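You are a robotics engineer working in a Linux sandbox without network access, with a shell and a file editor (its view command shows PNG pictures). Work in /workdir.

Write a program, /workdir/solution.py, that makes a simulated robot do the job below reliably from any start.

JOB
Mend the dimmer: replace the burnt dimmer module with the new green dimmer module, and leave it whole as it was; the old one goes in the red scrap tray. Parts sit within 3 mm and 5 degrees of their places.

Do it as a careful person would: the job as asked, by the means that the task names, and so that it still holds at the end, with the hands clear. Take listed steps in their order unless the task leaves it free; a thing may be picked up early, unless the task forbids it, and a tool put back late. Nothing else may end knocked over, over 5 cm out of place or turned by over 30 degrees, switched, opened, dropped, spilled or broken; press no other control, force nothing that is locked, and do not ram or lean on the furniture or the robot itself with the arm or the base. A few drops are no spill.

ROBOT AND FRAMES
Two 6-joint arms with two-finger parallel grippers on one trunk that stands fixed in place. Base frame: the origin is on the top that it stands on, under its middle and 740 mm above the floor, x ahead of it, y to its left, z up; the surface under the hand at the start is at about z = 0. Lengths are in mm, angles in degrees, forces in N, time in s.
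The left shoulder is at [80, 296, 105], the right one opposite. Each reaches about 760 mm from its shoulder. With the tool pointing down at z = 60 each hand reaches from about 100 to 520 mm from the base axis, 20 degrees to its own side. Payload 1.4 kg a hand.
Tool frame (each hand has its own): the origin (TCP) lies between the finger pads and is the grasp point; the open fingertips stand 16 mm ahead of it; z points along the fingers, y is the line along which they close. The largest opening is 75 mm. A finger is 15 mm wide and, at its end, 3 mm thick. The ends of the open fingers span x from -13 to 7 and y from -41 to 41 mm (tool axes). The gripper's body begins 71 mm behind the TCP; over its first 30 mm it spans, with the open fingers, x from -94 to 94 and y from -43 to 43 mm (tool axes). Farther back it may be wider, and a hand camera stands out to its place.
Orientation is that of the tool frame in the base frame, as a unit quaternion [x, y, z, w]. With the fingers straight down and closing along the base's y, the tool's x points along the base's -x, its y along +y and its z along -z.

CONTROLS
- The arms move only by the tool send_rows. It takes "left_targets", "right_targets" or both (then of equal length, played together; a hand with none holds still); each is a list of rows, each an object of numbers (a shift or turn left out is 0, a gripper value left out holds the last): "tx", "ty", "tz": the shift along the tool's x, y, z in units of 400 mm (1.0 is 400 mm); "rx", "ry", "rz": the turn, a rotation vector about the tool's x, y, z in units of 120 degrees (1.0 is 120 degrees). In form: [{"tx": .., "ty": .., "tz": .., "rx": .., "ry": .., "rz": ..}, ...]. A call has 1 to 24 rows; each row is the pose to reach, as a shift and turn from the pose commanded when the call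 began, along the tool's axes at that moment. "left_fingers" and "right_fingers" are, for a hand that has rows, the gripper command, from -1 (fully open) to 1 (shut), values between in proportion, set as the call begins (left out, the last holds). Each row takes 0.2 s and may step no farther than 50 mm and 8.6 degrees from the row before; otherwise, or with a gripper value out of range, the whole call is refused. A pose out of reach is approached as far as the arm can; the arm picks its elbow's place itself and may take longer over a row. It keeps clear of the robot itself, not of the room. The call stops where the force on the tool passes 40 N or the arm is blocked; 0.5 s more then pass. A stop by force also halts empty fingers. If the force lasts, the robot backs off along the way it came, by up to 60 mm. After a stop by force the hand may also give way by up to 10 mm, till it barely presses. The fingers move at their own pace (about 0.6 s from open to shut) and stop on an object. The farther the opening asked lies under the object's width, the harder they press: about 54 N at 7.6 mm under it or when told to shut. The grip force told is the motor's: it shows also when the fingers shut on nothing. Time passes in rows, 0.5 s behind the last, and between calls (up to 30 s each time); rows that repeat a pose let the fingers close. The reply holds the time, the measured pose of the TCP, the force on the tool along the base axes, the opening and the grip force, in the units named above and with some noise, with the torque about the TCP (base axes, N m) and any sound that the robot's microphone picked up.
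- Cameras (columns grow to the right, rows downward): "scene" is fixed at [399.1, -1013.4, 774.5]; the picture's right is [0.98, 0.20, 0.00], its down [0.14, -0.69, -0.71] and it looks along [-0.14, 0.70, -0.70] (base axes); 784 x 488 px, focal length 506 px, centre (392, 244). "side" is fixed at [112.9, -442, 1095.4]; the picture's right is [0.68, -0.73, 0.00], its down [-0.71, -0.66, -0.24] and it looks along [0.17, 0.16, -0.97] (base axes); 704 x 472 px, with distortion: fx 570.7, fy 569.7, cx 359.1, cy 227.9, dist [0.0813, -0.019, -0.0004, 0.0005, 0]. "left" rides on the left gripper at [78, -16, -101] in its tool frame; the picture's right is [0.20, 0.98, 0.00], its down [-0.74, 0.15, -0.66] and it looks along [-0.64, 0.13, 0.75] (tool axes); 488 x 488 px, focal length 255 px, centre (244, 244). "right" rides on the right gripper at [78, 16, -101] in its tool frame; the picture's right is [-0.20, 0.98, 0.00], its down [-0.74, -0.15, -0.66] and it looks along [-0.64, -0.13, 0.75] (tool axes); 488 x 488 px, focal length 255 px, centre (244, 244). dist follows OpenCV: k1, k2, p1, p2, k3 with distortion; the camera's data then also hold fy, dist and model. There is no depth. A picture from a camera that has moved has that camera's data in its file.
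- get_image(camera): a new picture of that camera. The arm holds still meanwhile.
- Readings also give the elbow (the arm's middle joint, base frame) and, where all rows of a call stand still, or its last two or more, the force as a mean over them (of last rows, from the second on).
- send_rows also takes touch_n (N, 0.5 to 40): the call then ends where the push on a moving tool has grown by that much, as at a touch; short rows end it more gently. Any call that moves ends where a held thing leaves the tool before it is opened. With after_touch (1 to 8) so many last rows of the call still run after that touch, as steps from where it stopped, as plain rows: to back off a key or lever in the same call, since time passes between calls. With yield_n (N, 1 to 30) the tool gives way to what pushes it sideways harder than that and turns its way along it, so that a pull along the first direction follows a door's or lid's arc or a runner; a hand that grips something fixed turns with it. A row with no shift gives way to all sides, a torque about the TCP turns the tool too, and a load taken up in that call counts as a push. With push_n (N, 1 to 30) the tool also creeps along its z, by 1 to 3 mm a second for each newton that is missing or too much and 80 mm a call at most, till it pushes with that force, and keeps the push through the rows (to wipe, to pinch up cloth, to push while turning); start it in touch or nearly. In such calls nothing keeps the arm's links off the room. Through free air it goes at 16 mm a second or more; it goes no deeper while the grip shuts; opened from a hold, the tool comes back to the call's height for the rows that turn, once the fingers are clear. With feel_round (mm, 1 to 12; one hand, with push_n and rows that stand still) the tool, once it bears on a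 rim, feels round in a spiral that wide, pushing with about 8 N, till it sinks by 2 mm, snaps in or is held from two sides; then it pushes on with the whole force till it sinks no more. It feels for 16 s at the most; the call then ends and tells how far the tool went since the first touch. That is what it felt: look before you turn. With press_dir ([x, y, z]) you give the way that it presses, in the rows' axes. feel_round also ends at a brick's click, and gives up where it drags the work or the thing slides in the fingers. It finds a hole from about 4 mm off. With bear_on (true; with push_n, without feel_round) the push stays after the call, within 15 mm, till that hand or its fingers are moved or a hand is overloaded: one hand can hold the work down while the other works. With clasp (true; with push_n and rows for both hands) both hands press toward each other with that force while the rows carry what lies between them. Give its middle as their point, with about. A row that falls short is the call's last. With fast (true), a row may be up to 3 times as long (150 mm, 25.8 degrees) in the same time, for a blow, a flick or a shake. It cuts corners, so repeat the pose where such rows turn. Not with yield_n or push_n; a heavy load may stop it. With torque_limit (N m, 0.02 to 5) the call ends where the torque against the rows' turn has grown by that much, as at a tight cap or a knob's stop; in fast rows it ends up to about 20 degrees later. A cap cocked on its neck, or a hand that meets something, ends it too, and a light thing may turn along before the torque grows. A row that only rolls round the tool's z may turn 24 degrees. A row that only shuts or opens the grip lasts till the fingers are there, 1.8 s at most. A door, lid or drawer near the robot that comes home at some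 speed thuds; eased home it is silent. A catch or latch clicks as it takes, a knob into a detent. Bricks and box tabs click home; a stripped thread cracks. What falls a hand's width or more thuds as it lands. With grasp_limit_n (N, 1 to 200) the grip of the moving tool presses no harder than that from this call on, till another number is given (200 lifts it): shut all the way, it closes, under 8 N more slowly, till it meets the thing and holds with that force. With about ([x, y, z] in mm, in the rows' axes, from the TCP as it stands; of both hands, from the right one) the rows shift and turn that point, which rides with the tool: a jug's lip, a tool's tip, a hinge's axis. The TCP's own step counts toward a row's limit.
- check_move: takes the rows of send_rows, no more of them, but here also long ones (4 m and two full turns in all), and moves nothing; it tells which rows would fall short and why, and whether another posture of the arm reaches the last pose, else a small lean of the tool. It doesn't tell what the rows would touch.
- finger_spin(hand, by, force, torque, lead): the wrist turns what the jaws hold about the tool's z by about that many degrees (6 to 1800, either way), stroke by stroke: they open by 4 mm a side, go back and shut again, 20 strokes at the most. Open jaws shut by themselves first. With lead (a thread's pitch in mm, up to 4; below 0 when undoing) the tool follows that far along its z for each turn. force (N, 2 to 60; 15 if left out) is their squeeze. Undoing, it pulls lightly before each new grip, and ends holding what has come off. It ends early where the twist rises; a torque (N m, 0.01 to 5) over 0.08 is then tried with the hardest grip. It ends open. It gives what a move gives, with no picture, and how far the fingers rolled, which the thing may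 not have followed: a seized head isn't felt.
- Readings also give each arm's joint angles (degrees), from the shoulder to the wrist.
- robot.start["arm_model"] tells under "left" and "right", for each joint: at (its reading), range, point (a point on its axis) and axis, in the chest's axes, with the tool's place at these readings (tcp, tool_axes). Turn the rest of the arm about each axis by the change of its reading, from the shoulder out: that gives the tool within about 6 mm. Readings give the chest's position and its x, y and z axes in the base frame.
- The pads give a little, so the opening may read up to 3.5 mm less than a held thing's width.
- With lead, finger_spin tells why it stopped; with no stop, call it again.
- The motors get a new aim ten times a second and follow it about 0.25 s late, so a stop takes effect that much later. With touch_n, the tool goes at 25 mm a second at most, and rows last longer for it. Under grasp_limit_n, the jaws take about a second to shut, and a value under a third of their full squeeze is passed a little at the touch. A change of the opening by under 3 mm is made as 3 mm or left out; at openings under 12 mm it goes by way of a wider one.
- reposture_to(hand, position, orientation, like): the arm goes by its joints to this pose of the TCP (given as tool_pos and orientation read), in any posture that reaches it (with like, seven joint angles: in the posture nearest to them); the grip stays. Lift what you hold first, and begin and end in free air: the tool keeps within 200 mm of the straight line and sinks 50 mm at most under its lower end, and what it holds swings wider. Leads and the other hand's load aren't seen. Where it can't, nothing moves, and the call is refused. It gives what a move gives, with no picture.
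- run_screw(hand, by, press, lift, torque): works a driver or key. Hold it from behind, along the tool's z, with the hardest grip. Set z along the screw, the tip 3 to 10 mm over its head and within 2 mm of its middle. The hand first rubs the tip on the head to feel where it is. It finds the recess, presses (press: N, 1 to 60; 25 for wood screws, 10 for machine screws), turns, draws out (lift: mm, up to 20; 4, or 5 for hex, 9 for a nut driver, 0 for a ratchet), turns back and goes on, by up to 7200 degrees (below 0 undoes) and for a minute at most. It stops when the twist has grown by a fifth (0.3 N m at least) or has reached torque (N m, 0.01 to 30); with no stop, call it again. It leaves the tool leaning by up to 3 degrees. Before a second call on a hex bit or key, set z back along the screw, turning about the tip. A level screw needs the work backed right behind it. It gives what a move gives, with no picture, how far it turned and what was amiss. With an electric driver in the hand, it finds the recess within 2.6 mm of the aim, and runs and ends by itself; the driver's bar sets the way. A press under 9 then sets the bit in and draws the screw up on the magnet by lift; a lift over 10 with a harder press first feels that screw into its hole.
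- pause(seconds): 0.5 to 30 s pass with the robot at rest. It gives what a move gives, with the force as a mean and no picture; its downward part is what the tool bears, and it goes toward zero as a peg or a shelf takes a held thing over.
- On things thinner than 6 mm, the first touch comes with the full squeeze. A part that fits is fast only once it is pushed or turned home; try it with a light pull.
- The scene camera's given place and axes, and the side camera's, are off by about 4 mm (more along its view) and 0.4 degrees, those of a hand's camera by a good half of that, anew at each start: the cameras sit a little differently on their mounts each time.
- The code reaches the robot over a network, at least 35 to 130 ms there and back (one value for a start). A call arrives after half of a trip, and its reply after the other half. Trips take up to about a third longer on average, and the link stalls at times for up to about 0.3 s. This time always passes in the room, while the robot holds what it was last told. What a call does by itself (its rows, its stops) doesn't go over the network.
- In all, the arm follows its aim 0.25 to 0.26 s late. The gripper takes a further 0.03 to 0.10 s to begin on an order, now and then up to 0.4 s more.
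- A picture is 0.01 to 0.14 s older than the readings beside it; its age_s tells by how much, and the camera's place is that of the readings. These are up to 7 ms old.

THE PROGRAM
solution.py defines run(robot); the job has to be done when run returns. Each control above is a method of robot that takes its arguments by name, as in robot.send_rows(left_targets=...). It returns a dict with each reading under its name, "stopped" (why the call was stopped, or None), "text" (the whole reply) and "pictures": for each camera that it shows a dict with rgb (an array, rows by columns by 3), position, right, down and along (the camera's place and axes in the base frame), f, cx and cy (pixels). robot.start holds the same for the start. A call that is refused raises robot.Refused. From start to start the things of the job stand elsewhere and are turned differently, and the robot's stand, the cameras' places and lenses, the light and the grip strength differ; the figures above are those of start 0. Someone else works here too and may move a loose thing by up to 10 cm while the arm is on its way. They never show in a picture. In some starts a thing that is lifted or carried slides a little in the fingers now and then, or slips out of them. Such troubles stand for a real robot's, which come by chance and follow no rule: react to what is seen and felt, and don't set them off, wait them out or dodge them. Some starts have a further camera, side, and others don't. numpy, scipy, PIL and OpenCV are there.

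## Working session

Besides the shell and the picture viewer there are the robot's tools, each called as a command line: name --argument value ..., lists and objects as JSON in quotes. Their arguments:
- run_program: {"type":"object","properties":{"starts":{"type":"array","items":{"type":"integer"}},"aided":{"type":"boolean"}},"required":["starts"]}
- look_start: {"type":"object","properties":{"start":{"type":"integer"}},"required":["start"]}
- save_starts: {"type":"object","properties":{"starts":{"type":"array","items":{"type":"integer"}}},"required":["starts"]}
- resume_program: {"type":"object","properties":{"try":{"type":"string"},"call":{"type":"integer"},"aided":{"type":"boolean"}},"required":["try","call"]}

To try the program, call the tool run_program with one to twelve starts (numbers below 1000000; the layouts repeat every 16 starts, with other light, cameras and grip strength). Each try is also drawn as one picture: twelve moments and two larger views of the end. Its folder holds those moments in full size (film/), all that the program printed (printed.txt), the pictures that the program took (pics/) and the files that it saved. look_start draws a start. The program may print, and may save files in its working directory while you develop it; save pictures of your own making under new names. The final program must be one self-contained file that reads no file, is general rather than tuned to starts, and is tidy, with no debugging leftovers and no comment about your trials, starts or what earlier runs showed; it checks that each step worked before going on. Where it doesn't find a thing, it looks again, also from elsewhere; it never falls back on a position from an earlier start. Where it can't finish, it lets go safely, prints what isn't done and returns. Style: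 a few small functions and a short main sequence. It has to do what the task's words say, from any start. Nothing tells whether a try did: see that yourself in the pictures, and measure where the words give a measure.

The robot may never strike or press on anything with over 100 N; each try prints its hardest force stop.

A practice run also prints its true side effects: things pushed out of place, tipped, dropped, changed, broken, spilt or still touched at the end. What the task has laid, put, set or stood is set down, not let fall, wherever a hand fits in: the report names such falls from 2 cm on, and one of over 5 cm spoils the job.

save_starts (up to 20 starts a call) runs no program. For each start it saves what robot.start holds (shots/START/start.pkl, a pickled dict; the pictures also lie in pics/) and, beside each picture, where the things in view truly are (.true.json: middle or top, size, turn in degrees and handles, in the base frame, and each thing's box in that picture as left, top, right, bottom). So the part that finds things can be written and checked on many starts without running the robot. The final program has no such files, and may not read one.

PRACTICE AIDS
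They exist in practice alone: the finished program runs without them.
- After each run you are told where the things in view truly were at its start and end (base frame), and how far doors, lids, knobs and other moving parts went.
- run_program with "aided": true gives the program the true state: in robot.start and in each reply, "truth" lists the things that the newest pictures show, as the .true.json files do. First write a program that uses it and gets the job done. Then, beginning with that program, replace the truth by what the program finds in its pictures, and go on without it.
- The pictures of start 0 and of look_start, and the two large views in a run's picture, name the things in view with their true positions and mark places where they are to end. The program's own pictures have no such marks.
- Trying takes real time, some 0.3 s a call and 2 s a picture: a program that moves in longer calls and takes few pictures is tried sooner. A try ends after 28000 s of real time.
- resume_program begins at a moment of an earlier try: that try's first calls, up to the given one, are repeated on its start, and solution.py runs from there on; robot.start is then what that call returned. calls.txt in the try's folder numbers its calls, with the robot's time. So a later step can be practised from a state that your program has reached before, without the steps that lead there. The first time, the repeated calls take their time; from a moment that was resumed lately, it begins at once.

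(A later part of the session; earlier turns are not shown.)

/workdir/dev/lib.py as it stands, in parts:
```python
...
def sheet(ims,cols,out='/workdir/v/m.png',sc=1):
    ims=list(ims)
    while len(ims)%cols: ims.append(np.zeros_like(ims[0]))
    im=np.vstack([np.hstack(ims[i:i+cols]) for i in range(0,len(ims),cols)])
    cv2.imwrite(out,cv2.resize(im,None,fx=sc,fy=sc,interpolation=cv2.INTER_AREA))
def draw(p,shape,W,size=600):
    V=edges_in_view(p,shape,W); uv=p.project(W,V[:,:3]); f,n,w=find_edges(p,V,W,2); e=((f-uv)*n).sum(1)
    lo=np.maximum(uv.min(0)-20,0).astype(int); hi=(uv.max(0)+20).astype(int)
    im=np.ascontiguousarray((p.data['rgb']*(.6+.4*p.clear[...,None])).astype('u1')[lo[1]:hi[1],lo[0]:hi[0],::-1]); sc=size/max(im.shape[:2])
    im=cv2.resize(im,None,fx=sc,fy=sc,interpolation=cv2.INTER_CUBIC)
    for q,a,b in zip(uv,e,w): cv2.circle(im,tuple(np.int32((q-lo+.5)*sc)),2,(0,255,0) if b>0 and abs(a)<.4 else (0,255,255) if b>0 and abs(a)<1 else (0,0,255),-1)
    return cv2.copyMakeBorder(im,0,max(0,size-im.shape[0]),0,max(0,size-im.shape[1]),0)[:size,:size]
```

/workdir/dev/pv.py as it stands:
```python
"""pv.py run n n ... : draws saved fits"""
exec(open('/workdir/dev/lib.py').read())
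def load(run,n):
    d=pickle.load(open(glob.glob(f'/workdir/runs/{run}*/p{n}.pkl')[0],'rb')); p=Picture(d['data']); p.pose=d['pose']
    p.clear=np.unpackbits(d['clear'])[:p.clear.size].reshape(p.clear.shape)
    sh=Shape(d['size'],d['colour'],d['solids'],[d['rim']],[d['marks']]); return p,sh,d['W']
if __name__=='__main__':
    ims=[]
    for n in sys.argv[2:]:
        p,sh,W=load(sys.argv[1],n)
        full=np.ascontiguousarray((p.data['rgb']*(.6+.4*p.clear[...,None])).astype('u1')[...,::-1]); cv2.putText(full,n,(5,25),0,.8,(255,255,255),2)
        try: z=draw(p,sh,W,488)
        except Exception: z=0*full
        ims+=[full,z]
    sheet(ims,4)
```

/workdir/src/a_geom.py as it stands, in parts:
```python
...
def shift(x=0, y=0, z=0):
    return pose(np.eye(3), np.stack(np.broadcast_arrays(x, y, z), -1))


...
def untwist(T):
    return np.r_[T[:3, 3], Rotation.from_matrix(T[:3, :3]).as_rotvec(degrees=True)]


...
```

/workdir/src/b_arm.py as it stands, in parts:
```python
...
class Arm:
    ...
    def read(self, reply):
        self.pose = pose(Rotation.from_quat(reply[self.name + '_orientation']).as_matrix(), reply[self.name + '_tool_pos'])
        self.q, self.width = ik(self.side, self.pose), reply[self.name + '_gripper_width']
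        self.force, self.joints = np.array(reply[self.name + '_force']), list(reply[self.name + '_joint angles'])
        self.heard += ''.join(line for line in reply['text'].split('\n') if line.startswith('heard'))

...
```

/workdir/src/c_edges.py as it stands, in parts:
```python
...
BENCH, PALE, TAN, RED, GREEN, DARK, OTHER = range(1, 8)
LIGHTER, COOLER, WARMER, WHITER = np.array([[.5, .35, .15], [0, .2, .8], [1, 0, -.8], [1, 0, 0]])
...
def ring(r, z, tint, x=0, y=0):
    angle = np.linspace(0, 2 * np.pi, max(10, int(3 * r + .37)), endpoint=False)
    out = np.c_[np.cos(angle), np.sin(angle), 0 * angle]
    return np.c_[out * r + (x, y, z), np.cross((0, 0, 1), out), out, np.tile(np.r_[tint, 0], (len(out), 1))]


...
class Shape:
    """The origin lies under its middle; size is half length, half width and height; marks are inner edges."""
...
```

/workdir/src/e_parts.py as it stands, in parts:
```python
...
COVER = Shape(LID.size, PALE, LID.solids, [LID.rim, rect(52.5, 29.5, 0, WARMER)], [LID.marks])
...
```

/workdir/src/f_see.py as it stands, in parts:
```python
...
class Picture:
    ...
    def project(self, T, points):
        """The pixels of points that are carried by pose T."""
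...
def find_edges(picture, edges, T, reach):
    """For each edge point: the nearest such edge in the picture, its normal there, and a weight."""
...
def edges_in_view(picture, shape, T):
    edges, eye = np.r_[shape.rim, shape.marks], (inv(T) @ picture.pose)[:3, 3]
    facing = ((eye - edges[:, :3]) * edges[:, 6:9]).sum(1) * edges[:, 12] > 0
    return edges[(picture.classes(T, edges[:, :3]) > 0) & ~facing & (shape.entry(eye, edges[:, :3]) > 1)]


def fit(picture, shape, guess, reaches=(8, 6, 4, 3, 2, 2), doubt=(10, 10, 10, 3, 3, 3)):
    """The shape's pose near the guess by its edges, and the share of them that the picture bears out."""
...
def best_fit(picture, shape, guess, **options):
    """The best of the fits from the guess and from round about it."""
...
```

run_program --starts '[3,7,9,5,1,4]'

```text
start 3: the program crashed; ended at 245 s after 113 calls; force stops 0; side effects: none; picture: runs/033_start3/film.png
truly, at the start (base frame, mm): dimmer base middle [238.0, -284.0, 6.0], turned -100.0 degrees; green dimmer module middle [374.0, -162.0, 20.0], turned -115.0 degrees; dimmer cover middle [238.0, -284.0, 21.0], turned -100.0 degrees; dimmer knob middle [238.0, -284.0, 43.0], turned -100.0 degrees; red scrap tray top [153.0, 42.0, 4.0], turned -13.0 degrees; masking tape middle [359.0, 345.0, 13.0], turned 39.0 degrees; leaflet middle [570.0, -40.0, 133.0], turned -41.0 degrees; scrap tray middle [153.0, 42.0, 15.0], turned -13.0 degrees
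truly, at the end (base frame, mm): dimmer base middle [128.0, -126.0, 6.0], turned -145.0 degrees; green dimmer module middle [374.0, -162.0, 20.0], turned -115.0 degrees; dimmer cover middle [269.0, -272.0, 13.0], turned 154.0 degrees; dimmer knob middle [-71.0, -173.0, 9.0], turned -144.0 degrees; burnt dimmer module middle [78.0, 99.0, 37.0], turned -48.0 degrees; red scrap tray top [153.0, 42.0, 4.0], turned -13.0 degrees; scrap tray middle [153.0, 42.0, 15.0], turned -13.0 degrees; masking tape middle [359.0, 345.0, 13.0], turned 39.0 degrees; bench bin middle [246.0, 486.0, 30.0], turned -47.0 degrees; leaflet middle [570.0, -40.0, 133.0], turned -41.0 degrees
pops/snaps after: [('pull', '-9.5')]
Traceback (most recent call last):
  File "solution.py", line 1137, in run
    with contextlib.redirect_stdout(buf): _run(Spy(robot))
                                          ~~~~^^^^^^^^^^^^
  File "solution.py", line 1097, in run
    while steps and (log('STEP', steps[0][0]) or job.attempt(*steps[0][1:])):
                                                 ~~~~~~~~~~~^^^^^^^^^^^^^^^
  File "solution.py", line 1070, in attempt
    step(*things)
    ~~~~^^^^^^^^^
  File "solution.py", line 965, in scrap
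    if np.isin(on_top, (RED, BENCH)).mean() > .4 or not self.spot(picture, self.tray, 30) or outside(self.tray, self.old.pose[None, :3, 3] + (0, 0, 10)) > -5:
                                                        ~~~~~~~~~^^^^^^^^^^^^^^^^^^^^^^^^
  File "solution.py", line 662, in spot
    guess, score = search([picture], thing.shape, thing.pose[:3, 3], (span, span), 12)
                   ~~~~~~^^^^^^^^^^^^^^^^^^^^^^^^^^^^^^^^^^^^^^^^^^^^^^^^^^^^^^^^^^^^^
  File "solution.py", line 244, in search
    near = best.repeat(15, 0) + rng.normal(size=(15 * kept, 4)) * (.6 * step, .6 * step, 12, height) * scale
           ~~~~~~~~~~~~~~~~~~~^~~~~~~~~~~~~~~~~~~~~~~~~~~~~~~~~~~~~~~~~~~~~~~~~~~~~~~~~~~~~~~~~~~~~~~~~~~~~~
ValueError: operands could not be broadcast together with shapes (1305,4) (3000,4)

start 7: the program ran to its end; ended at 815 s after 388 calls; force stops 4, the hardest at 43 N; side effects: none; picture: runs/033_start7/film.png
truly, at the start (base frame, mm): dimmer base middle [248.0, -112.0, 6.0], turned -104.0 degrees; green dimmer module middle [326.0, -431.0, 20.0], turned -6.0 degrees; dimmer cover middle [248.0, -112.0, 21.0], turned -104.0 degrees; dimmer knob middle [248.0, -112.0, 43.0], turned -104.0 degrees; red scrap tray top [267.0, 354.0, 4.0], turned -58.0 degrees; scrap tray middle [267.0, 354.0, 15.0], turned -58.0 degrees; leaflet middle [551.0, -57.0, 133.0], turned -108.0 degrees; masking tape middle [648.0, 340.0, 13.0], turned -6.0 degrees; bench bin middle [668.0, 520.0, 30.0], turned -92.0 degrees; bench bin middle [668.0, -480.0, 30.0], turned -88.0 degrees
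truly, at the end (base frame, mm): dimmer base middle [239.0, -107.0, 6.0], turned -105.0 degrees; green dimmer module middle [240.0, -107.0, 24.0], turned 75.0 degrees; dimmer cover middle [253.0, -112.0, 29.0], turned -113.0 degrees; dimmer knob middle [245.0, -299.0, 9.0], turned -162.0 degrees; burnt dimmer module middle [264.0, 350.0, 24.0], turned -86.0 degrees; red scrap tray top [267.0, 354.0, 4.0], turned -58.0 degrees; scrap tray middle [267.0, 354.0, 15.0], turned -58.0 degrees
L41 take the knob off | trouble: the right arm was stopped: stopped in row 6 (right hand): the held thing left the tool; the commanded pose is now the mea
L42 take the knob off | trouble: the left arm fell short
L78 put the burnt module in the tray | trouble: the grasp of the burnt module failed
L136 fit the cover | trouble: the right arm was stopped: stopped in row 14 (right hand): the force on the tool passed its limit at 41 N (the readings a
L148 fit the cover | trouble: the right arm was stopped: stopped in row 15 (right hand): the force on the tool passed its limit at 42 N (the readings a
L162 fit the cover | trouble: the right arm was stopped: stopped in row 15 (right hand): the force on the tool passed its limit at 41 N (the readings a
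L178 fit the cover | trouble: the right arm was stopped: stopped in row 15 (right hand): the force on the tool passed its limit at 43 N (the readings a
L285 fit the cover | trouble: the cover does not go in
L329 fit the cover | trouble: the right arm was stopped: stopped in row 12 (right hand): the held thing left the tool; the commanded pose is now the me
L330 fit the cover | not done: fit the cover, fit the knob, put the dimmer back
pops/snaps after: [('pull', '-17.6'), ('pull', '-8.6')]

start 9: the program ran to its end; ended at 2014 s after 871 calls; force stops 0; side effects: none; picture: runs/033_start9/film.png
truly, at the start (base frame, mm): dimmer base middle [207.0, -42.0, 6.0], turned -50.0 degrees; green dimmer module middle [289.0, -404.0, 20.0], turned -138.0 degrees; dimmer cover middle [207.0, -42.0, 21.0], turned -50.0 degrees; dimmer knob middle [207.0, -42.0, 43.0], turned -50.0 degrees; red scrap tray top [211.0, 200.0, 4.0], turned -125.0 degrees; scrap tray middle [211.0, 200.0, 15.0], turned -125.0 degrees; leaflet middle [495.0, -50.0, 133.0], turned -90.0 degrees; masking tape middle [648.0, 290.0, 13.0], turned -6.0 degrees; bench bin middle [668.0, 470.0, 30.0], turned -92.0 degrees; bench bin middle [668.0, -530.0, 30.0], turned -88.0 degrees
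truly, at the end (base frame, mm): dimmer base middle [214.0, -35.0, 6.0], turned -46.0 degrees; green dimmer module middle [214.0, -35.0, 24.0], turned -46.0 degrees; dimmer cover middle [358.0, 299.0, 13.0], turned -59.0 degrees; dimmer knob middle [269.0, 37.0, 9.0], turned -89.0 degrees; red scrap tray top [211.0, 200.0, 4.0], turned -125.0 degrees; scrap tray middle [211.0, 200.0, 15.0], turned -125.0 degrees
L24 take the knob off | trouble: the left arm fell short
L220 fit the cover | trouble: the cover does not go in
L311 fit the cover | trouble: the cover does not go in
L412 fit the cover | trouble: the cover does not go in
L515 fit the cover | trouble: the cover does not go in
L622 fit the cover | trouble: the cover does not go in
L735 fit the cover | trouble: the cover does not go in
L736 fit the cover | not done: fit the cover, fit the knob, put the dimmer back
pops/snaps after: [('pull', '-12.3')]

start 5: the program ran to its end; ended at 551 s after 286 calls; force stops 0; side effects: none; picture: runs/033_start5/film.png
truly, at the start (base frame, mm): dimmer base middle [264.0, -342.0, 6.0], turned -26.0 degrees; green dimmer module middle [351.0, -526.0, 20.0], turned -93.0 degrees; dimmer cover middle [264.0, -342.0, 21.0], turned -26.0 degrees; dimmer knob middle [264.0, -342.0, 43.0], turned -26.0 degrees; red scrap tray top [182.0, -141.0, 4.0], turned -46.0 degrees; leaflet middle [578.0, -161.0, 133.0], turned -82.0 degrees; scrap tray middle [182.0, -141.0, 15.0], turned -46.0 degrees; masking tape middle [698.0, 190.0, 13.0], turned -6.0 degrees; bench bin middle [718.0, 370.0, 30.0], turned -92.0 degrees
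truly, at the end (base frame, mm): dimmer base middle [261.0, 7.0, 6.0], turned -58.0 degrees; green dimmer module middle [261.0, 7.0, 24.0], turned 122.0 degrees; dimmer cover middle [356.0, -147.0, 13.0], turned -57.0 degrees; dimmer knob middle [362.0, 119.0, 9.0], turned -60.0 degrees; burnt dimmer module middle [183.0, -145.0, 24.0], turned -16.0 degrees; red scrap tray top [182.0, -141.0, 4.0], turned -46.0 degrees
L92 fit the new module | trouble: the new module has moved
L140 fit the cover | trouble: the cover did not snap home
L162 fit the cover | trouble: the cover did not snap home
L182 fit the cover | trouble: the cover did not snap home
L202 fit the cover | trouble: the cover did not snap home
L220 fit the cover | trouble: the cover did not snap home
L238 fit the cover | trouble: the cover did not snap home
L239 fit the cover | not done: fit the cover, fit the knob, put the dimmer back
pops/snaps after: [('pull', '-15.2'), ('pull', '-8.4')]

start 1: the program ran to its end; ended at 407 s after 174 calls; force stops 0; side effects: none; picture: runs/033_start1/film.png
truly, at the start (base frame, mm): dimmer base middle [224.0, 183.0, 6.0], turned -127.0 degrees; green dimmer module middle [222.0, -40.0, 20.0], turned -120.0 degrees; dimmer cover middle [224.0, 183.0, 21.0], turned -127.0 degrees; dimmer knob middle [224.0, 183.0, 43.0], turned -127.0 degrees; red scrap tray top [123.0, 561.0, 4.0], turned -80.0 degrees; leaflet middle [496.0, 109.0, 133.0], turned -98.0 degrees; bench bin middle [668.0, -280.0, 30.0], turned -88.0 degrees; masking tape middle [648.0, 540.0, 13.0], turned -6.0 degrees; scrap tray middle [123.0, 561.0, 15.0], turned -80.0 degrees
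truly, at the end (base frame, mm): dimmer base middle [148.0, 89.0, 6.0], turned 150.0 degrees; green dimmer module middle [222.0, -40.0, 20.0], turned -120.0 degrees; dimmer cover middle [148.0, 89.0, 21.0], turned 150.0 degrees; dimmer knob middle [148.0, 89.0, 43.0], turned 150.0 degrees; red scrap tray top [123.0, 561.0, 4.0], turned -80.0 degrees; scrap tray middle [123.0, 561.0, 15.0], turned -80.0 degrees
L34 take the knob off | trouble: the left arm fell short
L47 take the knob off | trouble: the left arm fell short
L60 take the knob off | trouble: the left arm fell short
L73 take the knob off | trouble: the left arm fell short
L86 take the knob off | trouble: the left arm fell short
L99 take the knob off | trouble: the left arm fell short
L100 take the knob off | not done: take the knob off, take the cover off, put the burnt module in the tray, fit the new module, fit the cover, fit the knob
pops/snaps after: []

start 4: the program ran to its end; ended at 293 s after 133 calls; force stops 1, the hardest at 40 N; side effects: none; picture: runs/033_start4/film.png
truly, at the start (base frame, mm): dimmer base middle [275.0, 187.0, 6.0], turned -143.0 degrees; green dimmer module middle [247.0, 48.0, 20.0], turned -112.0 degrees; dimmer cover middle [275.0, 187.0, 21.0], turned -143.0 degrees; dimmer knob middle [275.0, 187.0, 43.0], turned -143.0 degrees; red scrap tray top [697.0, 162.0, 4.0], turned -178.0 degrees; leaflet middle [539.0, -136.0, 133.0], turned -173.0 degrees; scrap tray middle [697.0, 162.0, 15.0], turned -178.0 degrees; masking tape middle [740.0, -348.0, 13.0], turned -96.0 degrees
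truly, at the end (base frame, mm): dimmer base middle [151.0, 67.0, 6.0], turned 85.0 degrees; green dimmer module middle [247.0, 48.0, 20.0], turned -112.0 degrees; dimmer cover middle [151.0, 67.0, 21.0], turned 85.0 degrees; dimmer knob middle [154.0, 53.0, 47.0], turned 86.0 degrees; burnt dimmer module middle [151.0, 67.0, 24.0], turned 85.0 degrees; red scrap tray top [697.0, 162.0, 4.0], turned -178.0 degrees; leaflet middle [539.0, -136.0, 133.0], turned -173.0 degrees
L20 take the knob off | trouble: the right arm fell short
L52 take the knob off | trouble: the left arm was stopped: stopped in row 3 (right hand): the force on the tool passed its limit at 40 N (the readings are
L53 take the knob off | trouble: it found no way there; nothing moved
L61 take the knob off | trouble: the dimmer is not where it was seen
L72 take the knob off | trouble: the dimmer is not where it was seen
L83 take the knob off | trouble: the dimmer is not where it was seen
L84 take the knob off | not done: take the knob off, take the cover off, put the burnt module in the tray, fit the new module, fit the cover, fit the knob
pops/snaps after: []
```

```bash
cd /workdir; f(){ grep -v "travel\|^choose" runs/$1/log.txt | sed -n "$2" | cut -c1-150; }; echo == 5; sed -n '108,162p' runs/033_start5/log.txt | grep -v "travel\|^choose" | cut -c1-150; echo == 7;  sed -n '118,148p' runs/033_start7/log.txt | grep -v "travel\|^choose" | cut -c1-150
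```

```text
== 5
  held new module 0.91 [   0.89   -0.01   26.79   -1.11   -1.06 -179.88] 
  offset 1.0 [ 0.29 -0.29  4.96  0.13  0.19 -0.02] [0.1 1.3 3.8] [p23]
  spot dimmer 0.95 [266.27   4.17   3.38  -0.11  -1.07 -59.2 ] [p24]
check new module 0.86 [-0.37 -0.26 -0.74 -0.7   0.32  0.11] [p25]
STEP fit the cover  call 143 t 278.3
  spot cover 1.0 [124.85 121.09   4.4   -0.37  -0.76 -31.95] [p26]
  spot cover 1.0 [126.99 122.23   3.87  -0.26  -0.92 -32.24] [p27]
  descend miss [ 1.62  4.21 -3.97 -0.54  0.52  0.24] 
take cover right 58.3 [ 2.25  1.02 -2.47 -0.53  0.74  0.03] 
  held cover 0.87 [-1.47 -0.01 22.44 -0.98 -0.61  0.19] 
  held cover 0.68 [-1.54 -0.02 22.45 -1.11 -0.55  0.25] 
  spot dimmer 1.0 [266.49   3.02   1.33   1.05  -1.93 -59.31] [p28]
  held cover 0.82 [-1.53  0.03 22.45 -1.14 -0.47  0.22] 
  offset 1.0 [ 2.93 -2.26 22.76 -0.02  0.19 -0.3 ] [ 0.9 -1.6  1.1] [p29]
  held cover 0.77 [-1.58 -0.18 22.72 -0.49 -0.43  0.23] 
  offset 1.0 [ 0.47  0.37 21.48 -0.81  0.27 -0.22] [-0.2 -0.8  0.7] [p30]
  held cover 0.8 [-1.59 -0.23 22.77 -0.34 -0.42  0.24] 
  offset 1.0 [-0.28 -0.21 20.89 -0.47  0.07  0.07] [ 0.2 -0.5  0.2] [p31]
  held cover 0.8 [-1.56 -0.04 22.57 -0.91 -0.49  0.23] 
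  offset 1.0 [-0.09  0.06 10.1   0.54 -0.29 -0.05] [0.3 0.  4.9] [p32]
  press 5 [1.6 2.2 7.6]  
  press 11 [-0.2  0.8 13.7]  
  press 16 [ 0.4  0.8 19.7]  
  press 21 [ 0.6  1.7 22.2]  
  press 25 [ 1.2  2.4 27.4]  
  press 29 [ 1.9  1.6 31.3]  
  press 32 [ 0.9  0.9 35.3]  
trouble: the cover did not snap home
  held cover 0.67 [-1.56 -0.35 22.71 -0.15 -0.35  0.34] 
  spot dimmer 1.0 [265.28   2.93   0.86   1.5   -2.11 -59.13] [p33]
  held cover 0.72 [-1.6  -0.35 22.71 -0.08 -0.35  0.33] 
  offset 1.0 [ 3.43 -2.31 22.73 -0.09  0.13 -0.04] [ 0.1 -1.4  0.8] [p34]
  held cover 0.74 [-1.62 -0.39 22.76  0.06 -0.37  0.31] 
  offset 1.0 [-0.92  0.27 22.15 -0.21 -0.01 -0.2 ] [ 1.  -0.4  0.3] [p35]
  held cover 0.74 [-1.6  -0.39 22.74  0.11 -0.36  0.3 ] 
  offset 1.0 [-0.17 -1.38 20.81 -0.03 -0.    0.28] [ 0.5 -0.3  0.5] [p36]
  held cover 0.74 [-1.58 -0.35 22.75 -0.06 -0.32  0.31] 
  offset 1.0 [ 0.32 -0.26 22.28  0.16  0.15 -0.  ] [-0.3 -0.5  1.1] [p37]
  held cover 0.79 [-1.56 -0.23 22.6  -0.34 -0.46  0.25] 
  offset 1.0 [-0.31 -0.03  9.9   0.4  -0.01  0.1 ] [-1.7 -1.6  3.9] [p38]
  press 5 [ 0.7 -0.7  6.7]  
  press 11 [ 1.9  2.4 15. ]  
  press 16 [ 1.4  0.4 18.8]  
  press 21 [ 2.7  1.9 24.4]  
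  press 25 [ 1.6  1.1 27.5]  
  press 29 [ 2.3  0.8 32.3]  
  press 32 [ 1.6 -0.2 34.6]  
trouble: the cover did not snap home
== 7
  spot cover 1.0 [  86.8  -121.77    2.13   -0.54    0.06   -0.18] [p27]
  spot cover 0.99 [  87.07 -121.4     1.81   -0.56   -0.09   -0.13] [p28]
  descend miss [-0.97  1.86 -1.97 -0.76 -0.1  -0.27] 
take cover right 58.2 [ 0.24 -0.11 -0.79 -0.45  0.32 -0.02] 
  held cover 0.47 [ 0.55 -1.71 29.37  1.55 -1.41  0.18] 
  held cover 0.35 [ 5.38 -2.13 24.53  1.33 -3.87  0.49] 
  spot dimmer 1.0 [ 250.57 -112.46    0.34   -0.84    0.86   77.59] [p29]
  held cover 0.51 [ 0.    1.11 33.35  0.39 -0.62 -0.14] 
  offset 1.0 [-4.41 -5.75 38.17 -1.11 -0.24  0.12] [ 1.8  0.2 16.5] [p30]
  held cover 0.47 [ 0.42  3.1  29.54 -1.93 -1.49 -0.53] 
  offset 1.0 [ 0.58 -6.93 37.88 -1.88 -0.35  0.19] [ 1.8  0.8 25.7] [p31]
  held cover 0.48 [ 0.41  3.11 29.67 -2.39 -1.42 -0.5 ] 
  offset 1.0 [ 0.9  -6.95 37.24 -1.77 -0.51 -0.03] [ 2.2  0.4 34. ] [p32]
      !! 172 send_rows [] stopped in row 14 (right hand): the force on the tool passed its limit at 41 N (the readings are from after the stop); the c
trouble: the right arm was stopped: stopped in row 14 (right hand): the force on the tool passed its limit at 41 N (the readings are from after the st
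  held cover 0.33 [-0.12  5.23 23.49  0.33 -0.04  0.01] 
  spot dimmer 1.0 [ 250.13 -112.09    0.55   -0.92    1.03   77.47] [p33]
  held cover 0.54 [ 0.11  1.33 32.84  0.34 -0.54 -0.14] 
  offset 1.0 [-2.22 -6.26 37.68 -0.98 -0.26 -0.04] [ 2.   0.4 15.6] [p34]
  held cover 0.32 [-0.17  5.11 23.48  0.47 -0.11  0.06] 
  offset 1.0 [ 1.21 -7.71 37.86 -1.79 -0.63  0.12] [ 2.8  0.7 24.8] [p35]
  held cover 0.37 [-2.35  1.85 32.24 -1.44 -4.46 -1.95] 
  offset 1.0 [ 1.49 -7.61 37.05 -1.93 -0.54  0.09] [ 3.5  1.  32.8] [p36]
      !! 185 send_rows [] stopped in row 15 (right hand): the force on the tool passed its limit at 42 N (the readings are from after the stop); the c
trouble: the right arm was stopped: stopped in row 15 (right hand): the force on the tool passed its limit at 42 N (the readings are from after the st
```

```bash
cd /workdir; sed -n '112,175p' runs/033_start9/log.txt | grep -v "travel\|^choose" | cut -c1-150
```

```text
take cover left 58.2 [ 0.92 -0.51  1.17  0.31  0.22  0.51] 
  held cover 0.9 [  0.06   0.35  19.76  -0.6    0.44 179.57] 
  held cover 0.8 [  0.07   0.42  19.71  -0.63   0.76 179.55] 
  spot dimmer 1.0 [196.26 -49.75   2.33   0.18   0.31 129.8 ] [p26]
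  held cover 0.83 [  0.07   0.38  19.74  -0.56   0.57 179.57] 
  offset 1.0 [-0.29 -2.19 23.59 -0.03  0.55 -0.26] [-0.5 -2.   3.7] [p27]
  held cover 0.82 [  0.03   0.37  19.76  -0.55   0.51 179.56] 
  offset 1.0 [-0.2   1.79 24.43  0.31 -0.22 -0.02] [-0.2 -2.   6.4] [p28]
  held cover 0.88 [  0.06   0.37  19.75  -0.53   0.54 179.57] 
  offset 1.0 [ 0.61 -0.14 16.66 -0.31 -0.18 -0.01] [ 0.5 -0.3  0.7] [p29]
  held cover 0.89 [  0.03   0.35  19.75  -0.54   0.41 179.58] 
  offset 1.0 [ 0.63  0.43 20.33  0.04  0.13 -0.01] [-0.2  0.1  0. ] [p30]
  held cover 0.87 [  0.04   0.36  19.72  -0.51   0.45 179.58] 
  offset 1.0 [-1.89 -0.52 24.21 -0.08 -0.08  0.12] [-0.7 -0.9  2.4] [p31]
  held cover 0.88 [  0.05   0.33  19.72  -0.49   0.31 179.6 ] 
  offset 1.0 [ 0.37 -0.32 21.38 -0.16 -0.01 -0.04] [ 0.6 -0.1  0.1] [p32]
  held cover 0.83 [  0.01   0.37  19.77  -0.59   0.58 179.59] 
  offset 1.0 [ 0.21 -0.2  13.98  0.45  0.11  0.01] [ 1.  -1.8  6.6] [p33]
  held cover 0.88 [  0.03   0.36  19.73  -0.54   0.51 179.6 ] 
  offset 1.0 [-0.26 -0.53 17.43 -0.42 -0.1  -0.18] [ 0.2 -0.7  0.5] [p34]
  held cover 0.83 [  0.04   0.34  19.73  -0.58   0.38 179.6 ] 
  offset 1.0 [-0.47  0.97 23.82  0.16  0.11  0.03] [-0.5 -0.4  1.9] [p35]
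  held cover 0.89 [  0.02   0.36  19.75  -0.58   0.48 179.62] 
  offset 1.0 [ 0.78  0.12 19.86 -0.06  0.17  0.26] [-0.9  0.5  0. ] [p36]
  held cover 0.87 [ -0.04   0.4   19.79  -0.57   0.64 179.6 ] 
  offset 1.0 [-1.33  1.28 24.1  -0.13  0.29 -0.14] [-1.1 -0.9  3.9] [p37]
  held cover 0.88 [  0.01   0.39  19.77  -0.55   0.62 179.62] 
  offset 1.0 [ 0.18 -1.69 20.16 -0.01 -0.36 -0.08] [-1.1 -0.1  0.1] [p38]
  held cover 0.9 [  0.02   0.37  19.74  -0.56   0.49 179.61] 
  offset 1.0 [ 0.65  0.02 20.38 -0.04 -0.19 -0.15] [-0.2  0.4  0.5] [p39]
  held cover 0.83 [  0.     0.35  19.75  -0.56   0.45 179.65] 
  offset 1.0 [ 0.17 -0.23 13.79  0.05 -0.02  0.07] [ 0.5 -1.1  6.2] [p40]
  held cover 0.87 [  0.04   0.31  19.71  -0.61   0.23 179.64] 
  offset 1.0 [ 1.07  2.36 24.52  0.33  0.06 -0.21] [ 1.  -4.3  6.8] [p41]
  held cover 0.85 [ -0.01   0.35  19.75  -0.6    0.41 179.64] 
  offset 1.0 [-0.87  1.11 24.12 -0.06  0.14 -0.19] [ 0.5 -2.2  7.7] [p42]
  held cover 0.85 [  0.03   0.4   19.77  -0.66   0.68 179.64] 
  offset 1.0 [-0.21 -0.6  16.84 -0.49 -0.39 -0.04] [-1.8 -1.5  1.9] [p43]
  held cover 0.85 [  0.01   0.37  19.76  -0.62   0.52 179.65] 
  offset 1.0 [-0.36  0.11 15.99 -0.28 -0.17 -0.18] [ 0.1 -1.   0.1] [p44]
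  held cover 0.84 [  0.03   0.34  19.74  -0.57   0.39 179.66] 
  offset 1.0 [-0.5  -2.12 23.29  0.17  0.08 -0.01] [ 0.4 -0.8  0.9] [p45]
  held cover 0.83 [  0.08   0.33  19.7   -0.64   0.27 179.65] 
  offset 1.0 [-0.15  2.11 24.48  0.28  0.07  0.13] [-0.7 -1.6  4.2] [p46]
  held cover 0.83 [ -0.     0.38  19.8   -0.62   0.6  179.67] 
  offset 1.0 [ 0.19 -0.44 13.65 -0.3   0.15 -0.22] [-0.6 -0.5  5.4] [p47]
  held cover 0.87 [ -0.     0.36  19.75  -0.59   0.46 179.68] 
  offset 1.0 [-1.38  0.58 23.95 -0.15 -0.01  0.06] [ 0.9 -3.1  5.8] [p48]
  held cover 0.88 [  0.01   0.38  19.79  -0.62   0.58 179.68] 
  offset 1.0 [ 0.5  -1.04 16.43  0.01  0.35  0.02] [-0.3 -1.3  0.7] [p49]
  held cover 0.85 [  0.04   0.35  19.76  -0.63   0.36 179.67] 
  offset 1.0 [-0.87 -0.25 24.12  0.04 -0.24  0.11] [ 0.8 -2.3  5.1] [p50]
  held cover 0.85 [  0.05   0.38  19.77  -0.64   0.53 179.68] 
  offset 1.0 [ 1.15  0.97 17.76  0.06 -0.01 -0.12] [ 0.4 -0.9 -0.8] [p51]
  held cover 0.84 [  0.11   0.33  19.73  -0.61   0.33 179.7 ] 
  offset 1.0 [-0.23  0.15 20.96  0.04  0.01  0.18] [-0.2 -0.4  0. ] [p52]
  held cover 0.83 [  0.05   0.39  19.79  -0.7    0.6  179.68] 
  offset 1.0 [ 0.18 -0.3  13.86 -0.13 -0.03 -0.2 ] [ 0.6 -1.4  6.5] [p53]
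  held cover 0.84 [  0.04   0.38  19.78  -0.66   0.54 179.69] 
  offset 1.0 [-0.82  2.79 24.04  0.12  0.07 -0.07] [ 0.7 -3.5  8.1] [p54]
  held cover 0.89 [  0.03   0.39  19.76  -0.69   0.58 179.7 ] 
  offset 1.0 [ 0.07 -1.89 17.45 -0.03  0.03 -0.16] [-0.7 -0.9  3.6] [p55]
```

```bash
cd /workdir; cat > dev/pv2.py <<'E'
"""pv2.py shape run:n ... : redo held + dimmer fits and draw"""
exec(open('/workdir/dev/pv.py').read().split("if __name__")[0])
ims=[]
for a in sys.argv[1:]:
    run,n=a.split(':'); p,sh,W=load(run,n)
    im=np.ascontiguousarray(p.data['rgb'][40:340,70:420,::-1]); sc=2.2
    im=cv2.resize(im,None,fx=sc,fy=sc,interpolation=cv2.INTER_CUBIC)
    V=edges_in_view(p,sh,W); uv=p.project(W,V[:,:3]); f,nn,w=find_edges(p,V,W,2); e=((f-uv)*nn).sum(1)
    for q,x,b in zip(uv,e,w): cv2.circle(im,tuple(np.int32((q-(70,40)+.5)*sc)),1,(0,255,0) if b>0 and abs(x)<.4 else (0,255,255) if b>0 and abs(x)<1 else (0,0,255),-1)
    cv2.putText(im,a,(5,25),0,.8,(255,255,255),2); ims.append(im)
sheet(ims,2)
E
python dev/pv2.py 033_start9:33 033_start5:32 033_start7:29 029_start12:33
```

```text
(no output)
```

View /workdir/v/m.png

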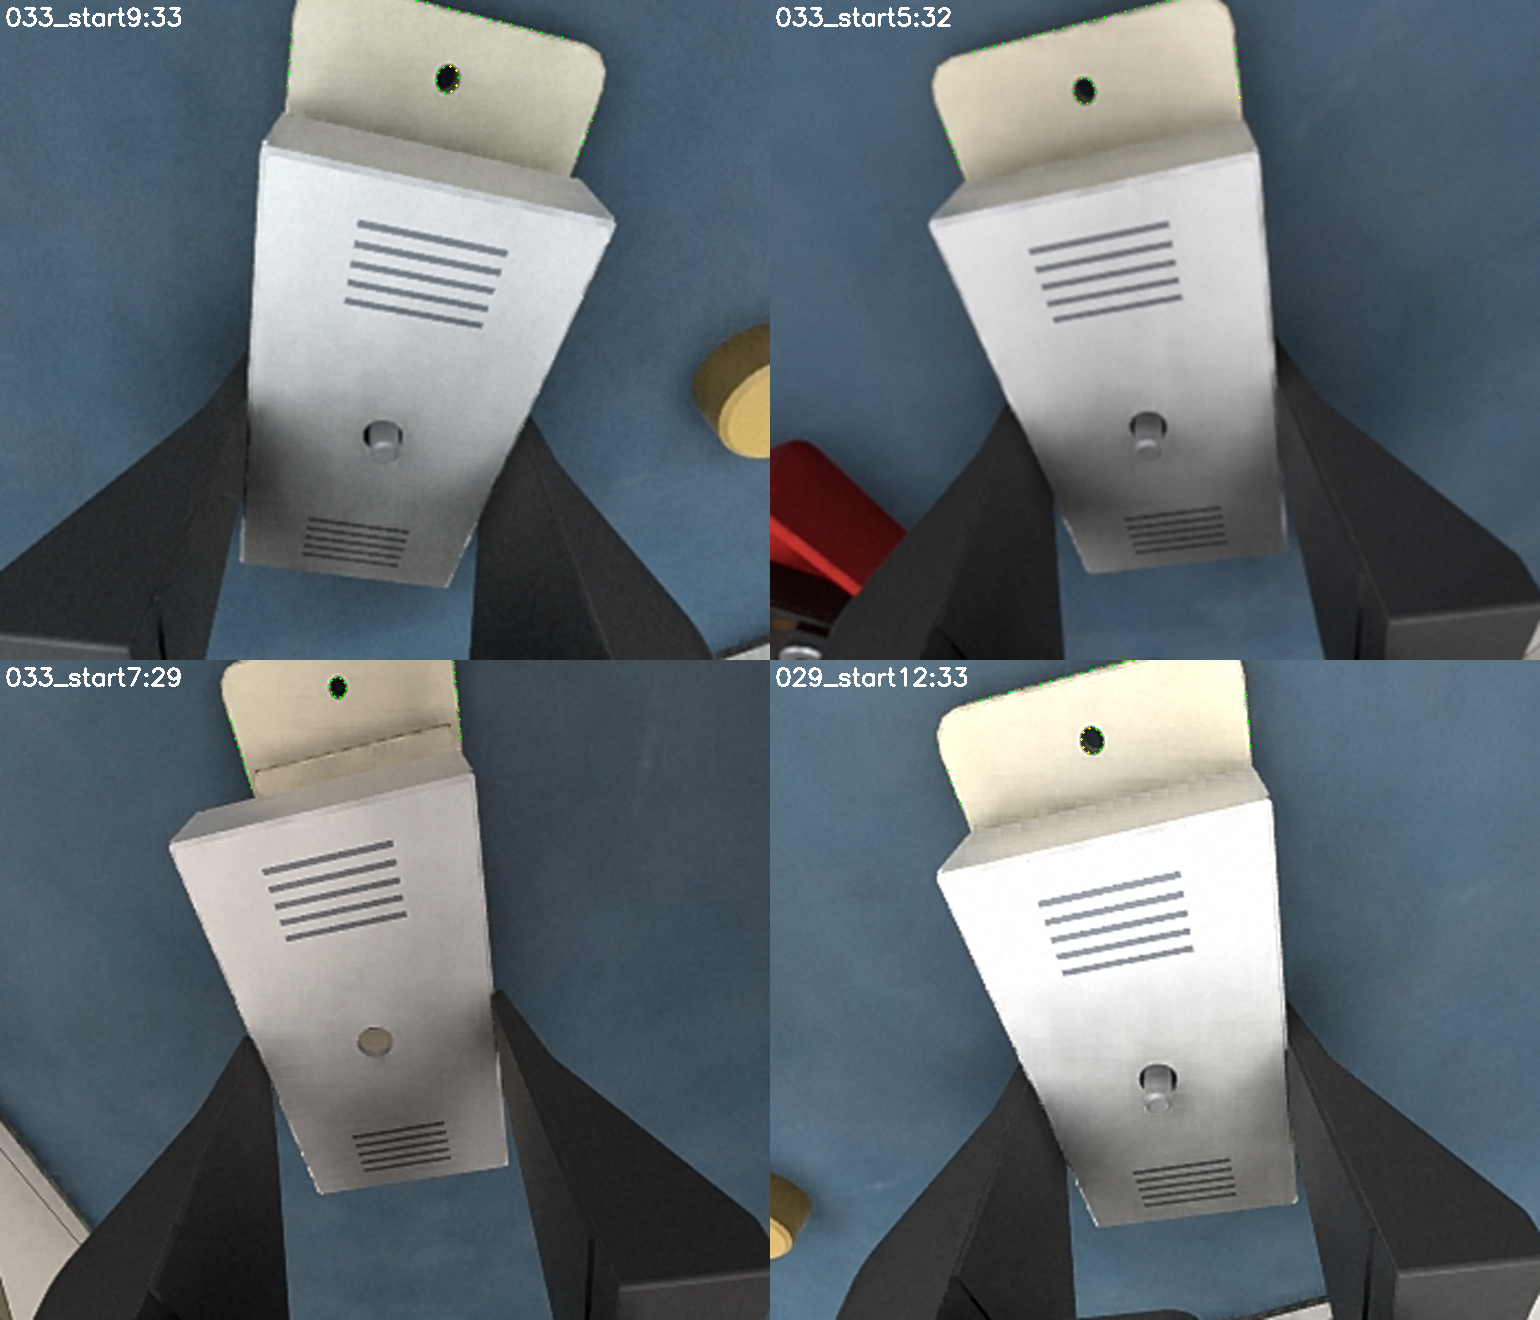

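```bash
cd /workdir; cat > /tmp/t5.py <<'E'
exec(open('/workdir/dev/pv.py').read().split("if __name__")[0])
def clear(p):
    p.clear[:]=0; p.clear[4:335,4:-4]=1
ims=[]
SH=Shape((3,3,43),PALE,[],[ring(2.7,42.7,WHITER)])
for run,n,z in (('033_start9',33,13.9),('033_start9',40,13.8),('033_start9',47,13.7),('033_start5',32,10),('033_start5',38,10),('029_start12',33,9.2),('033_start7',29,50)):
    p,sh,W=load(run,n); c0=p.clear.copy(); clear(p)
    if run=='033_start7':
        C,s=max((best_fit(p,COVER,W@shift(x,y,zz)) for zz in (35,45,55) for x in (-10,0,10) for y in (-10,0,10)),key=lambda r:r[1])
    else: C,s=best_fit(p,COVER,W@shift(z=z))
    print(run,n,p.data['f'],p.data.get('dist'),'cover',round(s,2),untwist(inv(W)@C),'cam in base',(inv(W)@p.pose)[:3,3])
    ims.append(draw(p,COVER,C,640))
    p.clear=c0
    D,s=fit(p,sh,W); print('   free',round(s,2),untwist(inv(D)@C))
    for zz in (12,10,9):
        D,s=fit(p,sh,C@shift(z=-zz),doubt=(10,10,.003,.003,.003,3)); V=edges_in_view(p,sh,D); f,nn,w=find_edges(p,V,D,2); e=((f-p.project(D,V[:,:3]))*nn).sum(1)
        print('   tied',zz,round(s,2),untwist(inv(D)@C),'rms',e.std().round(2),'mean',e.mean().round(2))
sheet([ims[i] for i in (0,3,5,6)],2)
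E
python /tmp/t5.py
```

```text
033_start9 33 254.8 None cover 0.78 [ 0.18 -0.2  13.95  0.43  0.11  0.  ] cam in base [ 76.7   13.53 133.49]
   free 1.0 [ 0.08 -0.17 13.44  0.23 -0.33  0.  ]
   tied 12 0.93 [ 0.11 -0.23 12.   -0.   -0.    0.02] rms 0.47 mean -0.18
   tied 10 0.73 [ 0.07 -0.52 10.   -0.   -0.    0.03] rms 0.9 mean -0.46
   tied 9 0.68 [ 0.03  0.41  9.    0.   -0.    0.04] rms 0.87 mean -0.33
033_start9 40 254.8 None cover 0.8 [ 0.16 -0.21 13.77  0.06 -0.01  0.06] cam in base [ 76.41  14.62 133.32]
   free 1.0 [ 0.07 -0.21 13.47 -0.09 -0.42  0.07]
   tied 12 0.9 [ 0.11 -0.34 12.    0.   -0.    0.08] rms 0.55 mean -0.23
   tied 10 0.71 [ 0.06 -0.52 10.    0.   -0.    0.06] rms 0.92 mean -0.48
   tied 9 0.68 [ 0.04  0.37  9.    0.   -0.    0.06] rms 0.95 mean -0.27
033_start9 47 254.8 None cover 0.78 [ 0.19 -0.42 13.64 -0.28  0.15 -0.23] cam in base [ 76.77  14.61 132.98]
   free 1.0 [ 0.1  -0.37 13.16 -0.59 -0.25 -0.23]
   tied 12 0.88 [ 0.1  -0.34 12.    0.   -0.   -0.25] rms 0.56 mean -0.18
   tied 10 0.71 [ 0.07 -0.07 10.    0.   -0.   -0.22] rms 0.9 mean -0.46
   tied 9 0.68 [ 0.04  0.06  9.    0.   -0.   -0.23] rms 1.07 mean -0.1
033_start5 32 254.8 None cover 0.74 [-0.19  0.14 10.21  0.64 -0.3   0.02] cam in base [-78.48  17.49 135.67]
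   free 1.0 [-0.14  0.1   9.54  0.09 -0.05  0.01]
   tied 12 0.8 [-0.23  0.42 12.    0.   -0.   -0.01] rms 0.54 mean 0.34
   tied 10 1.0 [-0.15  0.22 10.    0.   -0.    0.  ] rms 0.16 mean 0.08
   tied 9 1.0 [-0.11  0.05  9.   -0.    0.    0.03] rms 0.2 mean -0.07
033_start5 38 254.8 None cover 0.77 [-0.4   0.13 10.07  0.7  -0.05  0.18] cam in base [-78.22  16.4  135.97]
   free 1.0 [-0.34  0.13  9.44  0.27  0.32  0.17]
   tied 12 0.8 [-0.48  0.41 12.    0.   -0.    0.15] rms 0.47 mean 0.3
   tied 10 1.0 [-0.4   0.2  10.    0.   -0.    0.16] rms 0.16 mean 0.02
   tied 9 0.95 [-0.35 -0.01  9.   -0.    0.    0.16] rms 0.3 mean -0.13
029_start12 33 254.8 None cover 0.78 [-0.31  0.12  9.25  0.31  0.28  0.11] cam in base [-77.95  15.09 134.81]
   free 1.0 [-0.27  0.1   9.06  0.59  0.52  0.12]
   tied 12 0.82 [-0.45  0.3  12.   -0.   -0.    0.14] rms 0.69 mean 0.21
   tied 10 1.0 [-0.37  0.15 10.    0.   -0.    0.11] rms 0.23 mean 0.16
   tied 9 1.0 [-0.33  0.15  9.   -0.    0.    0.09] rms 0.26 mean 0.04
033_start7 29 254.8 None cover 0.86 [ 1.56 -4.51 48.39 -0.33 -1.29  0.01] cam in base [-77.16  12.05 185.6 ]
   free 1.0 [ 1.55 -4.53 48.44 -0.32 -1.3   0.  ]
   tied 12 0.56 [ 2.62 -1.1  12.    0.    0.    0.02] rms 0.88 mean -0.22
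   tied 10 0.65 [ 2.6  -0.9  10.    0.   -0.    0.01] rms 0.84 mean -0.43
   tied 9 0.58 [ 2.62 -0.78  9.    0.    0.    0.03] rms 0.94 mean -0.44
```

View /workdir/v/m.png

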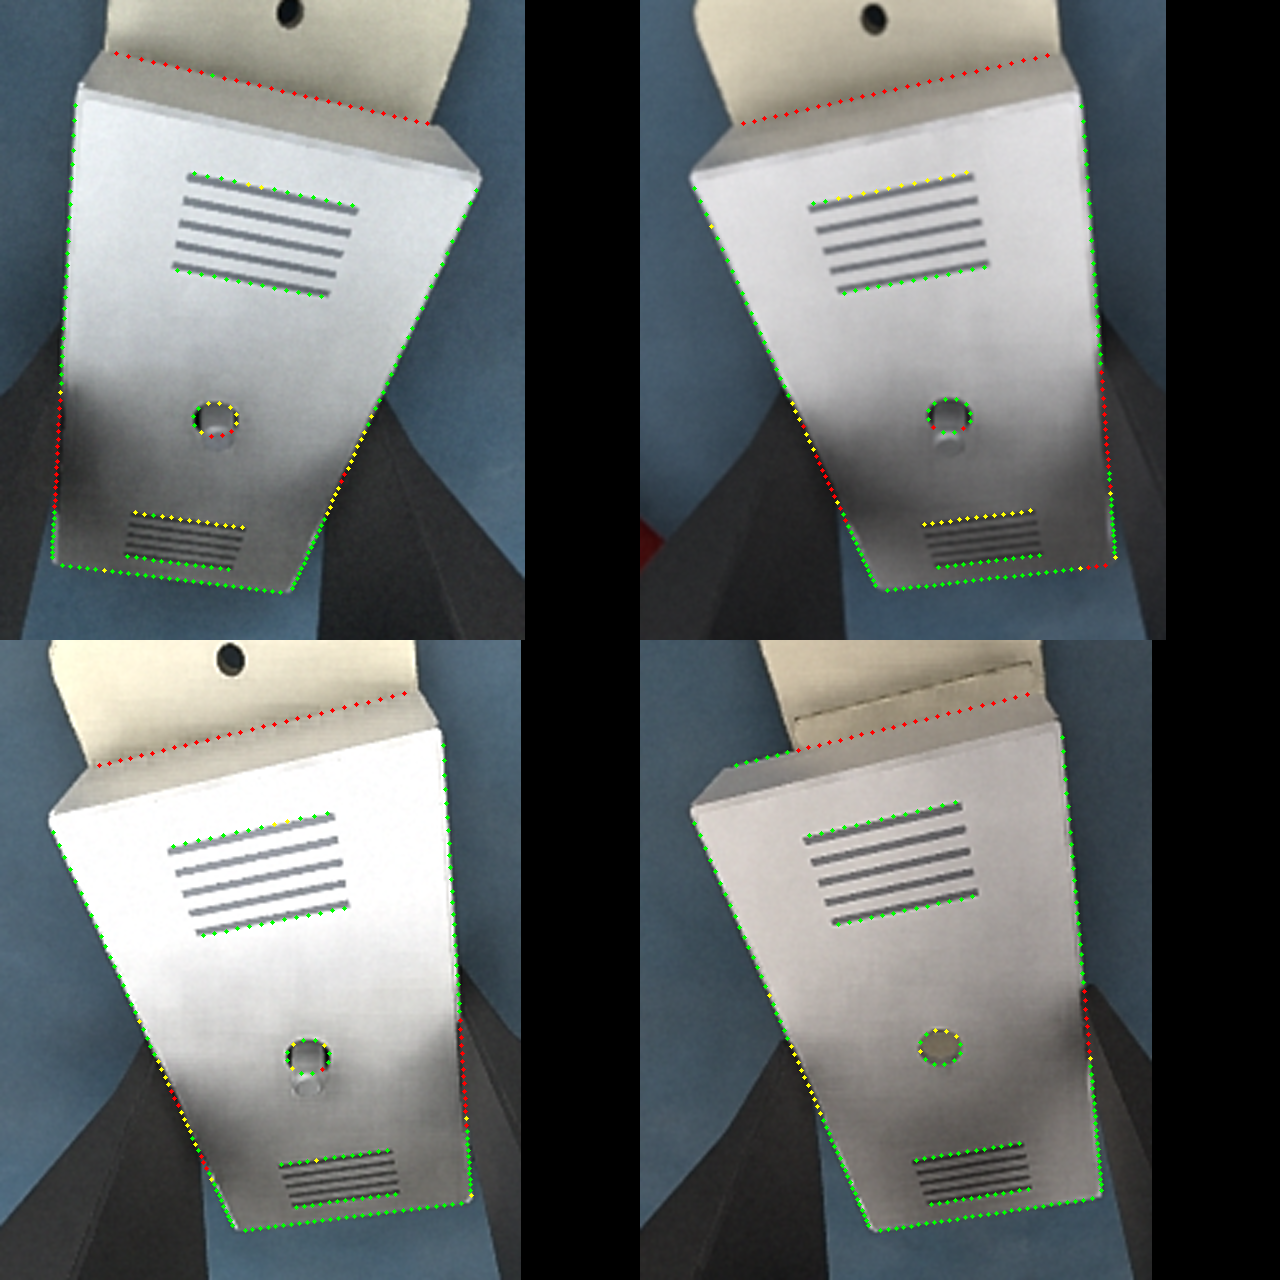

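```bash
cd /workdir; grep -n "survey dim\|^take\|^park\|spot cover\|^STEP\|^check\|^station" runs/033_start9/log.txt | cut -c1-130; grep -n "spot dimmer" runs/033_start9/log.txt | awk '{print $8,$9}' | tr '\n' ' ' | cut -c1-400; echo; grep -n "survey dim\|^take\|^park\|spot cover" runs/033_start5/log.txt | cut -c1-130; grep "offset" runs/033_start9/log.txt | tr -d '[]' | awk '$5<14.8 && NR>6 {printf "(%s %s %s y%s) ",$3,$4,$5,$8}'; python dev/pv.py 033_start9 22 23 12 11
```

```text
1:STEP find the things  call 2 t 1.6
6:survey dimmer 1.13 [192.71 -33.44   0.     0.     0.   130.32] 
8:STEP take the knob off  call 8 t 14.1
12:station right 3000 21.64 27.64 [204.21 -54.33 129.55] True [ 0.6  -0.22 -0.77] 
13:station left 3000 22.0 21.66 [180. -30.  60.] False [-0.64 -0.   -0.77] 
25:station right 3000 21.64 27.64 [204.89 -51.41 132.85] True [ 0.6  -0.22 -0.77] 
26:station left 3000 22.0 21.31 [270. -30.  90.] False [-0.64 -0.   -0.77] 
42:take knob left 30.9 [ 0.53  1.36  0.15 -0.24  0.62  0.21] 
48:park knob 148.39 [270.  30.   0.   0.   0.  90.] 
52:STEP take the cover off  call 71 t 156.5
58:take cover left 58.2 [-0.   -0.54  0.9   0.17  0.3  -0.05] 
62:park cover 132.98 [360. 300.   0.   0.   0. 120.] 
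66:STEP put the burnt module in the tray  call 89 t 190.3
72:take burnt module left 37.2 [ 0.54 -1.07  0.87  0.29  0.13  0.37] 
82:STEP fit the new module  call 114 t 239.6
90:take new module right 37.2 [ 0.58 -0.67  1.05 -0.04  0.14  0.06] 
104:check new module 0.89 [ 0.09  0.21 -0.12  0.62 -0.14 -0.01] [p23]
105:STEP fit the cover  call 141 t 298.6
109:  spot cover 1.0 [362.96 302.63   1.15  -1.32  -1.95 118.99] [p24]
110:  spot cover 1.0 [362.63 301.56   1.61  -1.67  -2.26 119.15] [p25]
112:take cover left 58.2 [ 0.92 -0.51  1.17  0.31  0.22  0.51] 
737:park cover 130.38 [360. 300.   0.   0.   0. 120.] 
-2.74 2.36 -0.44 0.49 -0.51 0.08 -0.95 1.63 -0.36 0.31 -0.41 0.15 -0.55 0.03 -1.03 1.54 -2.58 2.2 -2.92 2.37 -2.82 2.62 -3.01 2.81 -2.81 2.29 -2.67 2.97 -0.07 1.89 -0.4 1.89 0.18 0.31 0.37 0.8 0.52 1.02 0.45 0.67 0.53 0.61 1.23 0.69 

6:survey dimmer 0.85 [ 263.58 -346.85    0.      0.      0.    -26.04] 
19:take dimmer right 58.1 [ 0.16 -0.11  0.24 -0.3   0.02 -0.06] 
36:take knob left 31.1 [ 0.27 -0.26  0.17  0.12  0.35  0.03] 
43:park knob 142.27 [360. 120.   0.   0.   0. -60.] 
54:take cover left 58.0 [ 3.21 -0.4   0.76 -0.32  0.03 -0.06] 
59:park cover 144.62 [120. 120.   0.   0.   0. -30.] 
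69:take burnt module left 37.0 [ 0.44  0.26  0.62 -0.3   0.11 -0.22] 
98:take new module right 37.2 [-0.86  2.12 -0.58 -0.21  0.06 -0.11] 
116:  spot cover 1.0 [124.85 121.09   4.4   -0.37  -0.76 -31.95] [p26]
117:  spot cover 1.0 [126.99 122.23   3.87  -0.26  -0.92 -32.24] [p27]
119:take cover right 58.3 [ 2.25  1.02 -2.47 -0.53  0.74  0.03] 
240:park cover 133.83 [ 360. -150.    0.    0.    0.  -60.] 
(0.21 -0.2 13.98 y0.01) (0.17 -0.23 13.79 y0.07) (0.19 -0.44 13.65 y-0.22) (0.18 -0.3 13.86 y-0.2) (0.36 -0.06 13.69 y0.25) (0.05 0.07 13.47 y0.24) (0.17 -0.41 13.03 y-0.2) (0.16 0.06 14.15 y-0.06) (0.17 -0.43 13.95 y-0.44) (0.19 -0.35 14.61 y-0.18) (0.29 -0.27 13.58 y-0.02) (-0.39 -0.48 14.78 y-0.08) (0.15 0.07 13.92 y0.39) (0.17 -0.06 14. y0.11) (0.12 -0.03 13.96 y-0.06) (-0.04 -0.3 14.55 y-0.2) (0.28 -0.32 13.66 y-0.09) (0.22 -0.06 13.95 y0.05) (0.42 -0.01 13.72 y0.02) (0.12 -0.12 14.16 y0.12) (0.35 -0.08 13.6 y-0.03) (0.43 -0.06 13.6 y-0.14) (0.14 -0.11 13.84 y0.11) (0.11 -0.09 13.92 y0.21) (0.17 -0.19 14.37 y0.19) (0.19 0.19 14.31 y-0.1) (0.22 -0.07 14.2 y0.24) (0.18 -0.32 14.22 y-0.21) (0.19 -0.23 14.26 y0.08) (0.15 0.16 14.13 y-0.06) (0.09 -0.27 14.5 y0.14) (0.22 -0.27 14.02 y-0.15) (0.19 -0.23 14.33 y0.05) (0.11 -0.25 14.53 y0.1) (0.21 -0.12 14.68 y0.03) (0.35 -0.3 14.53 y-0.18) 
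```

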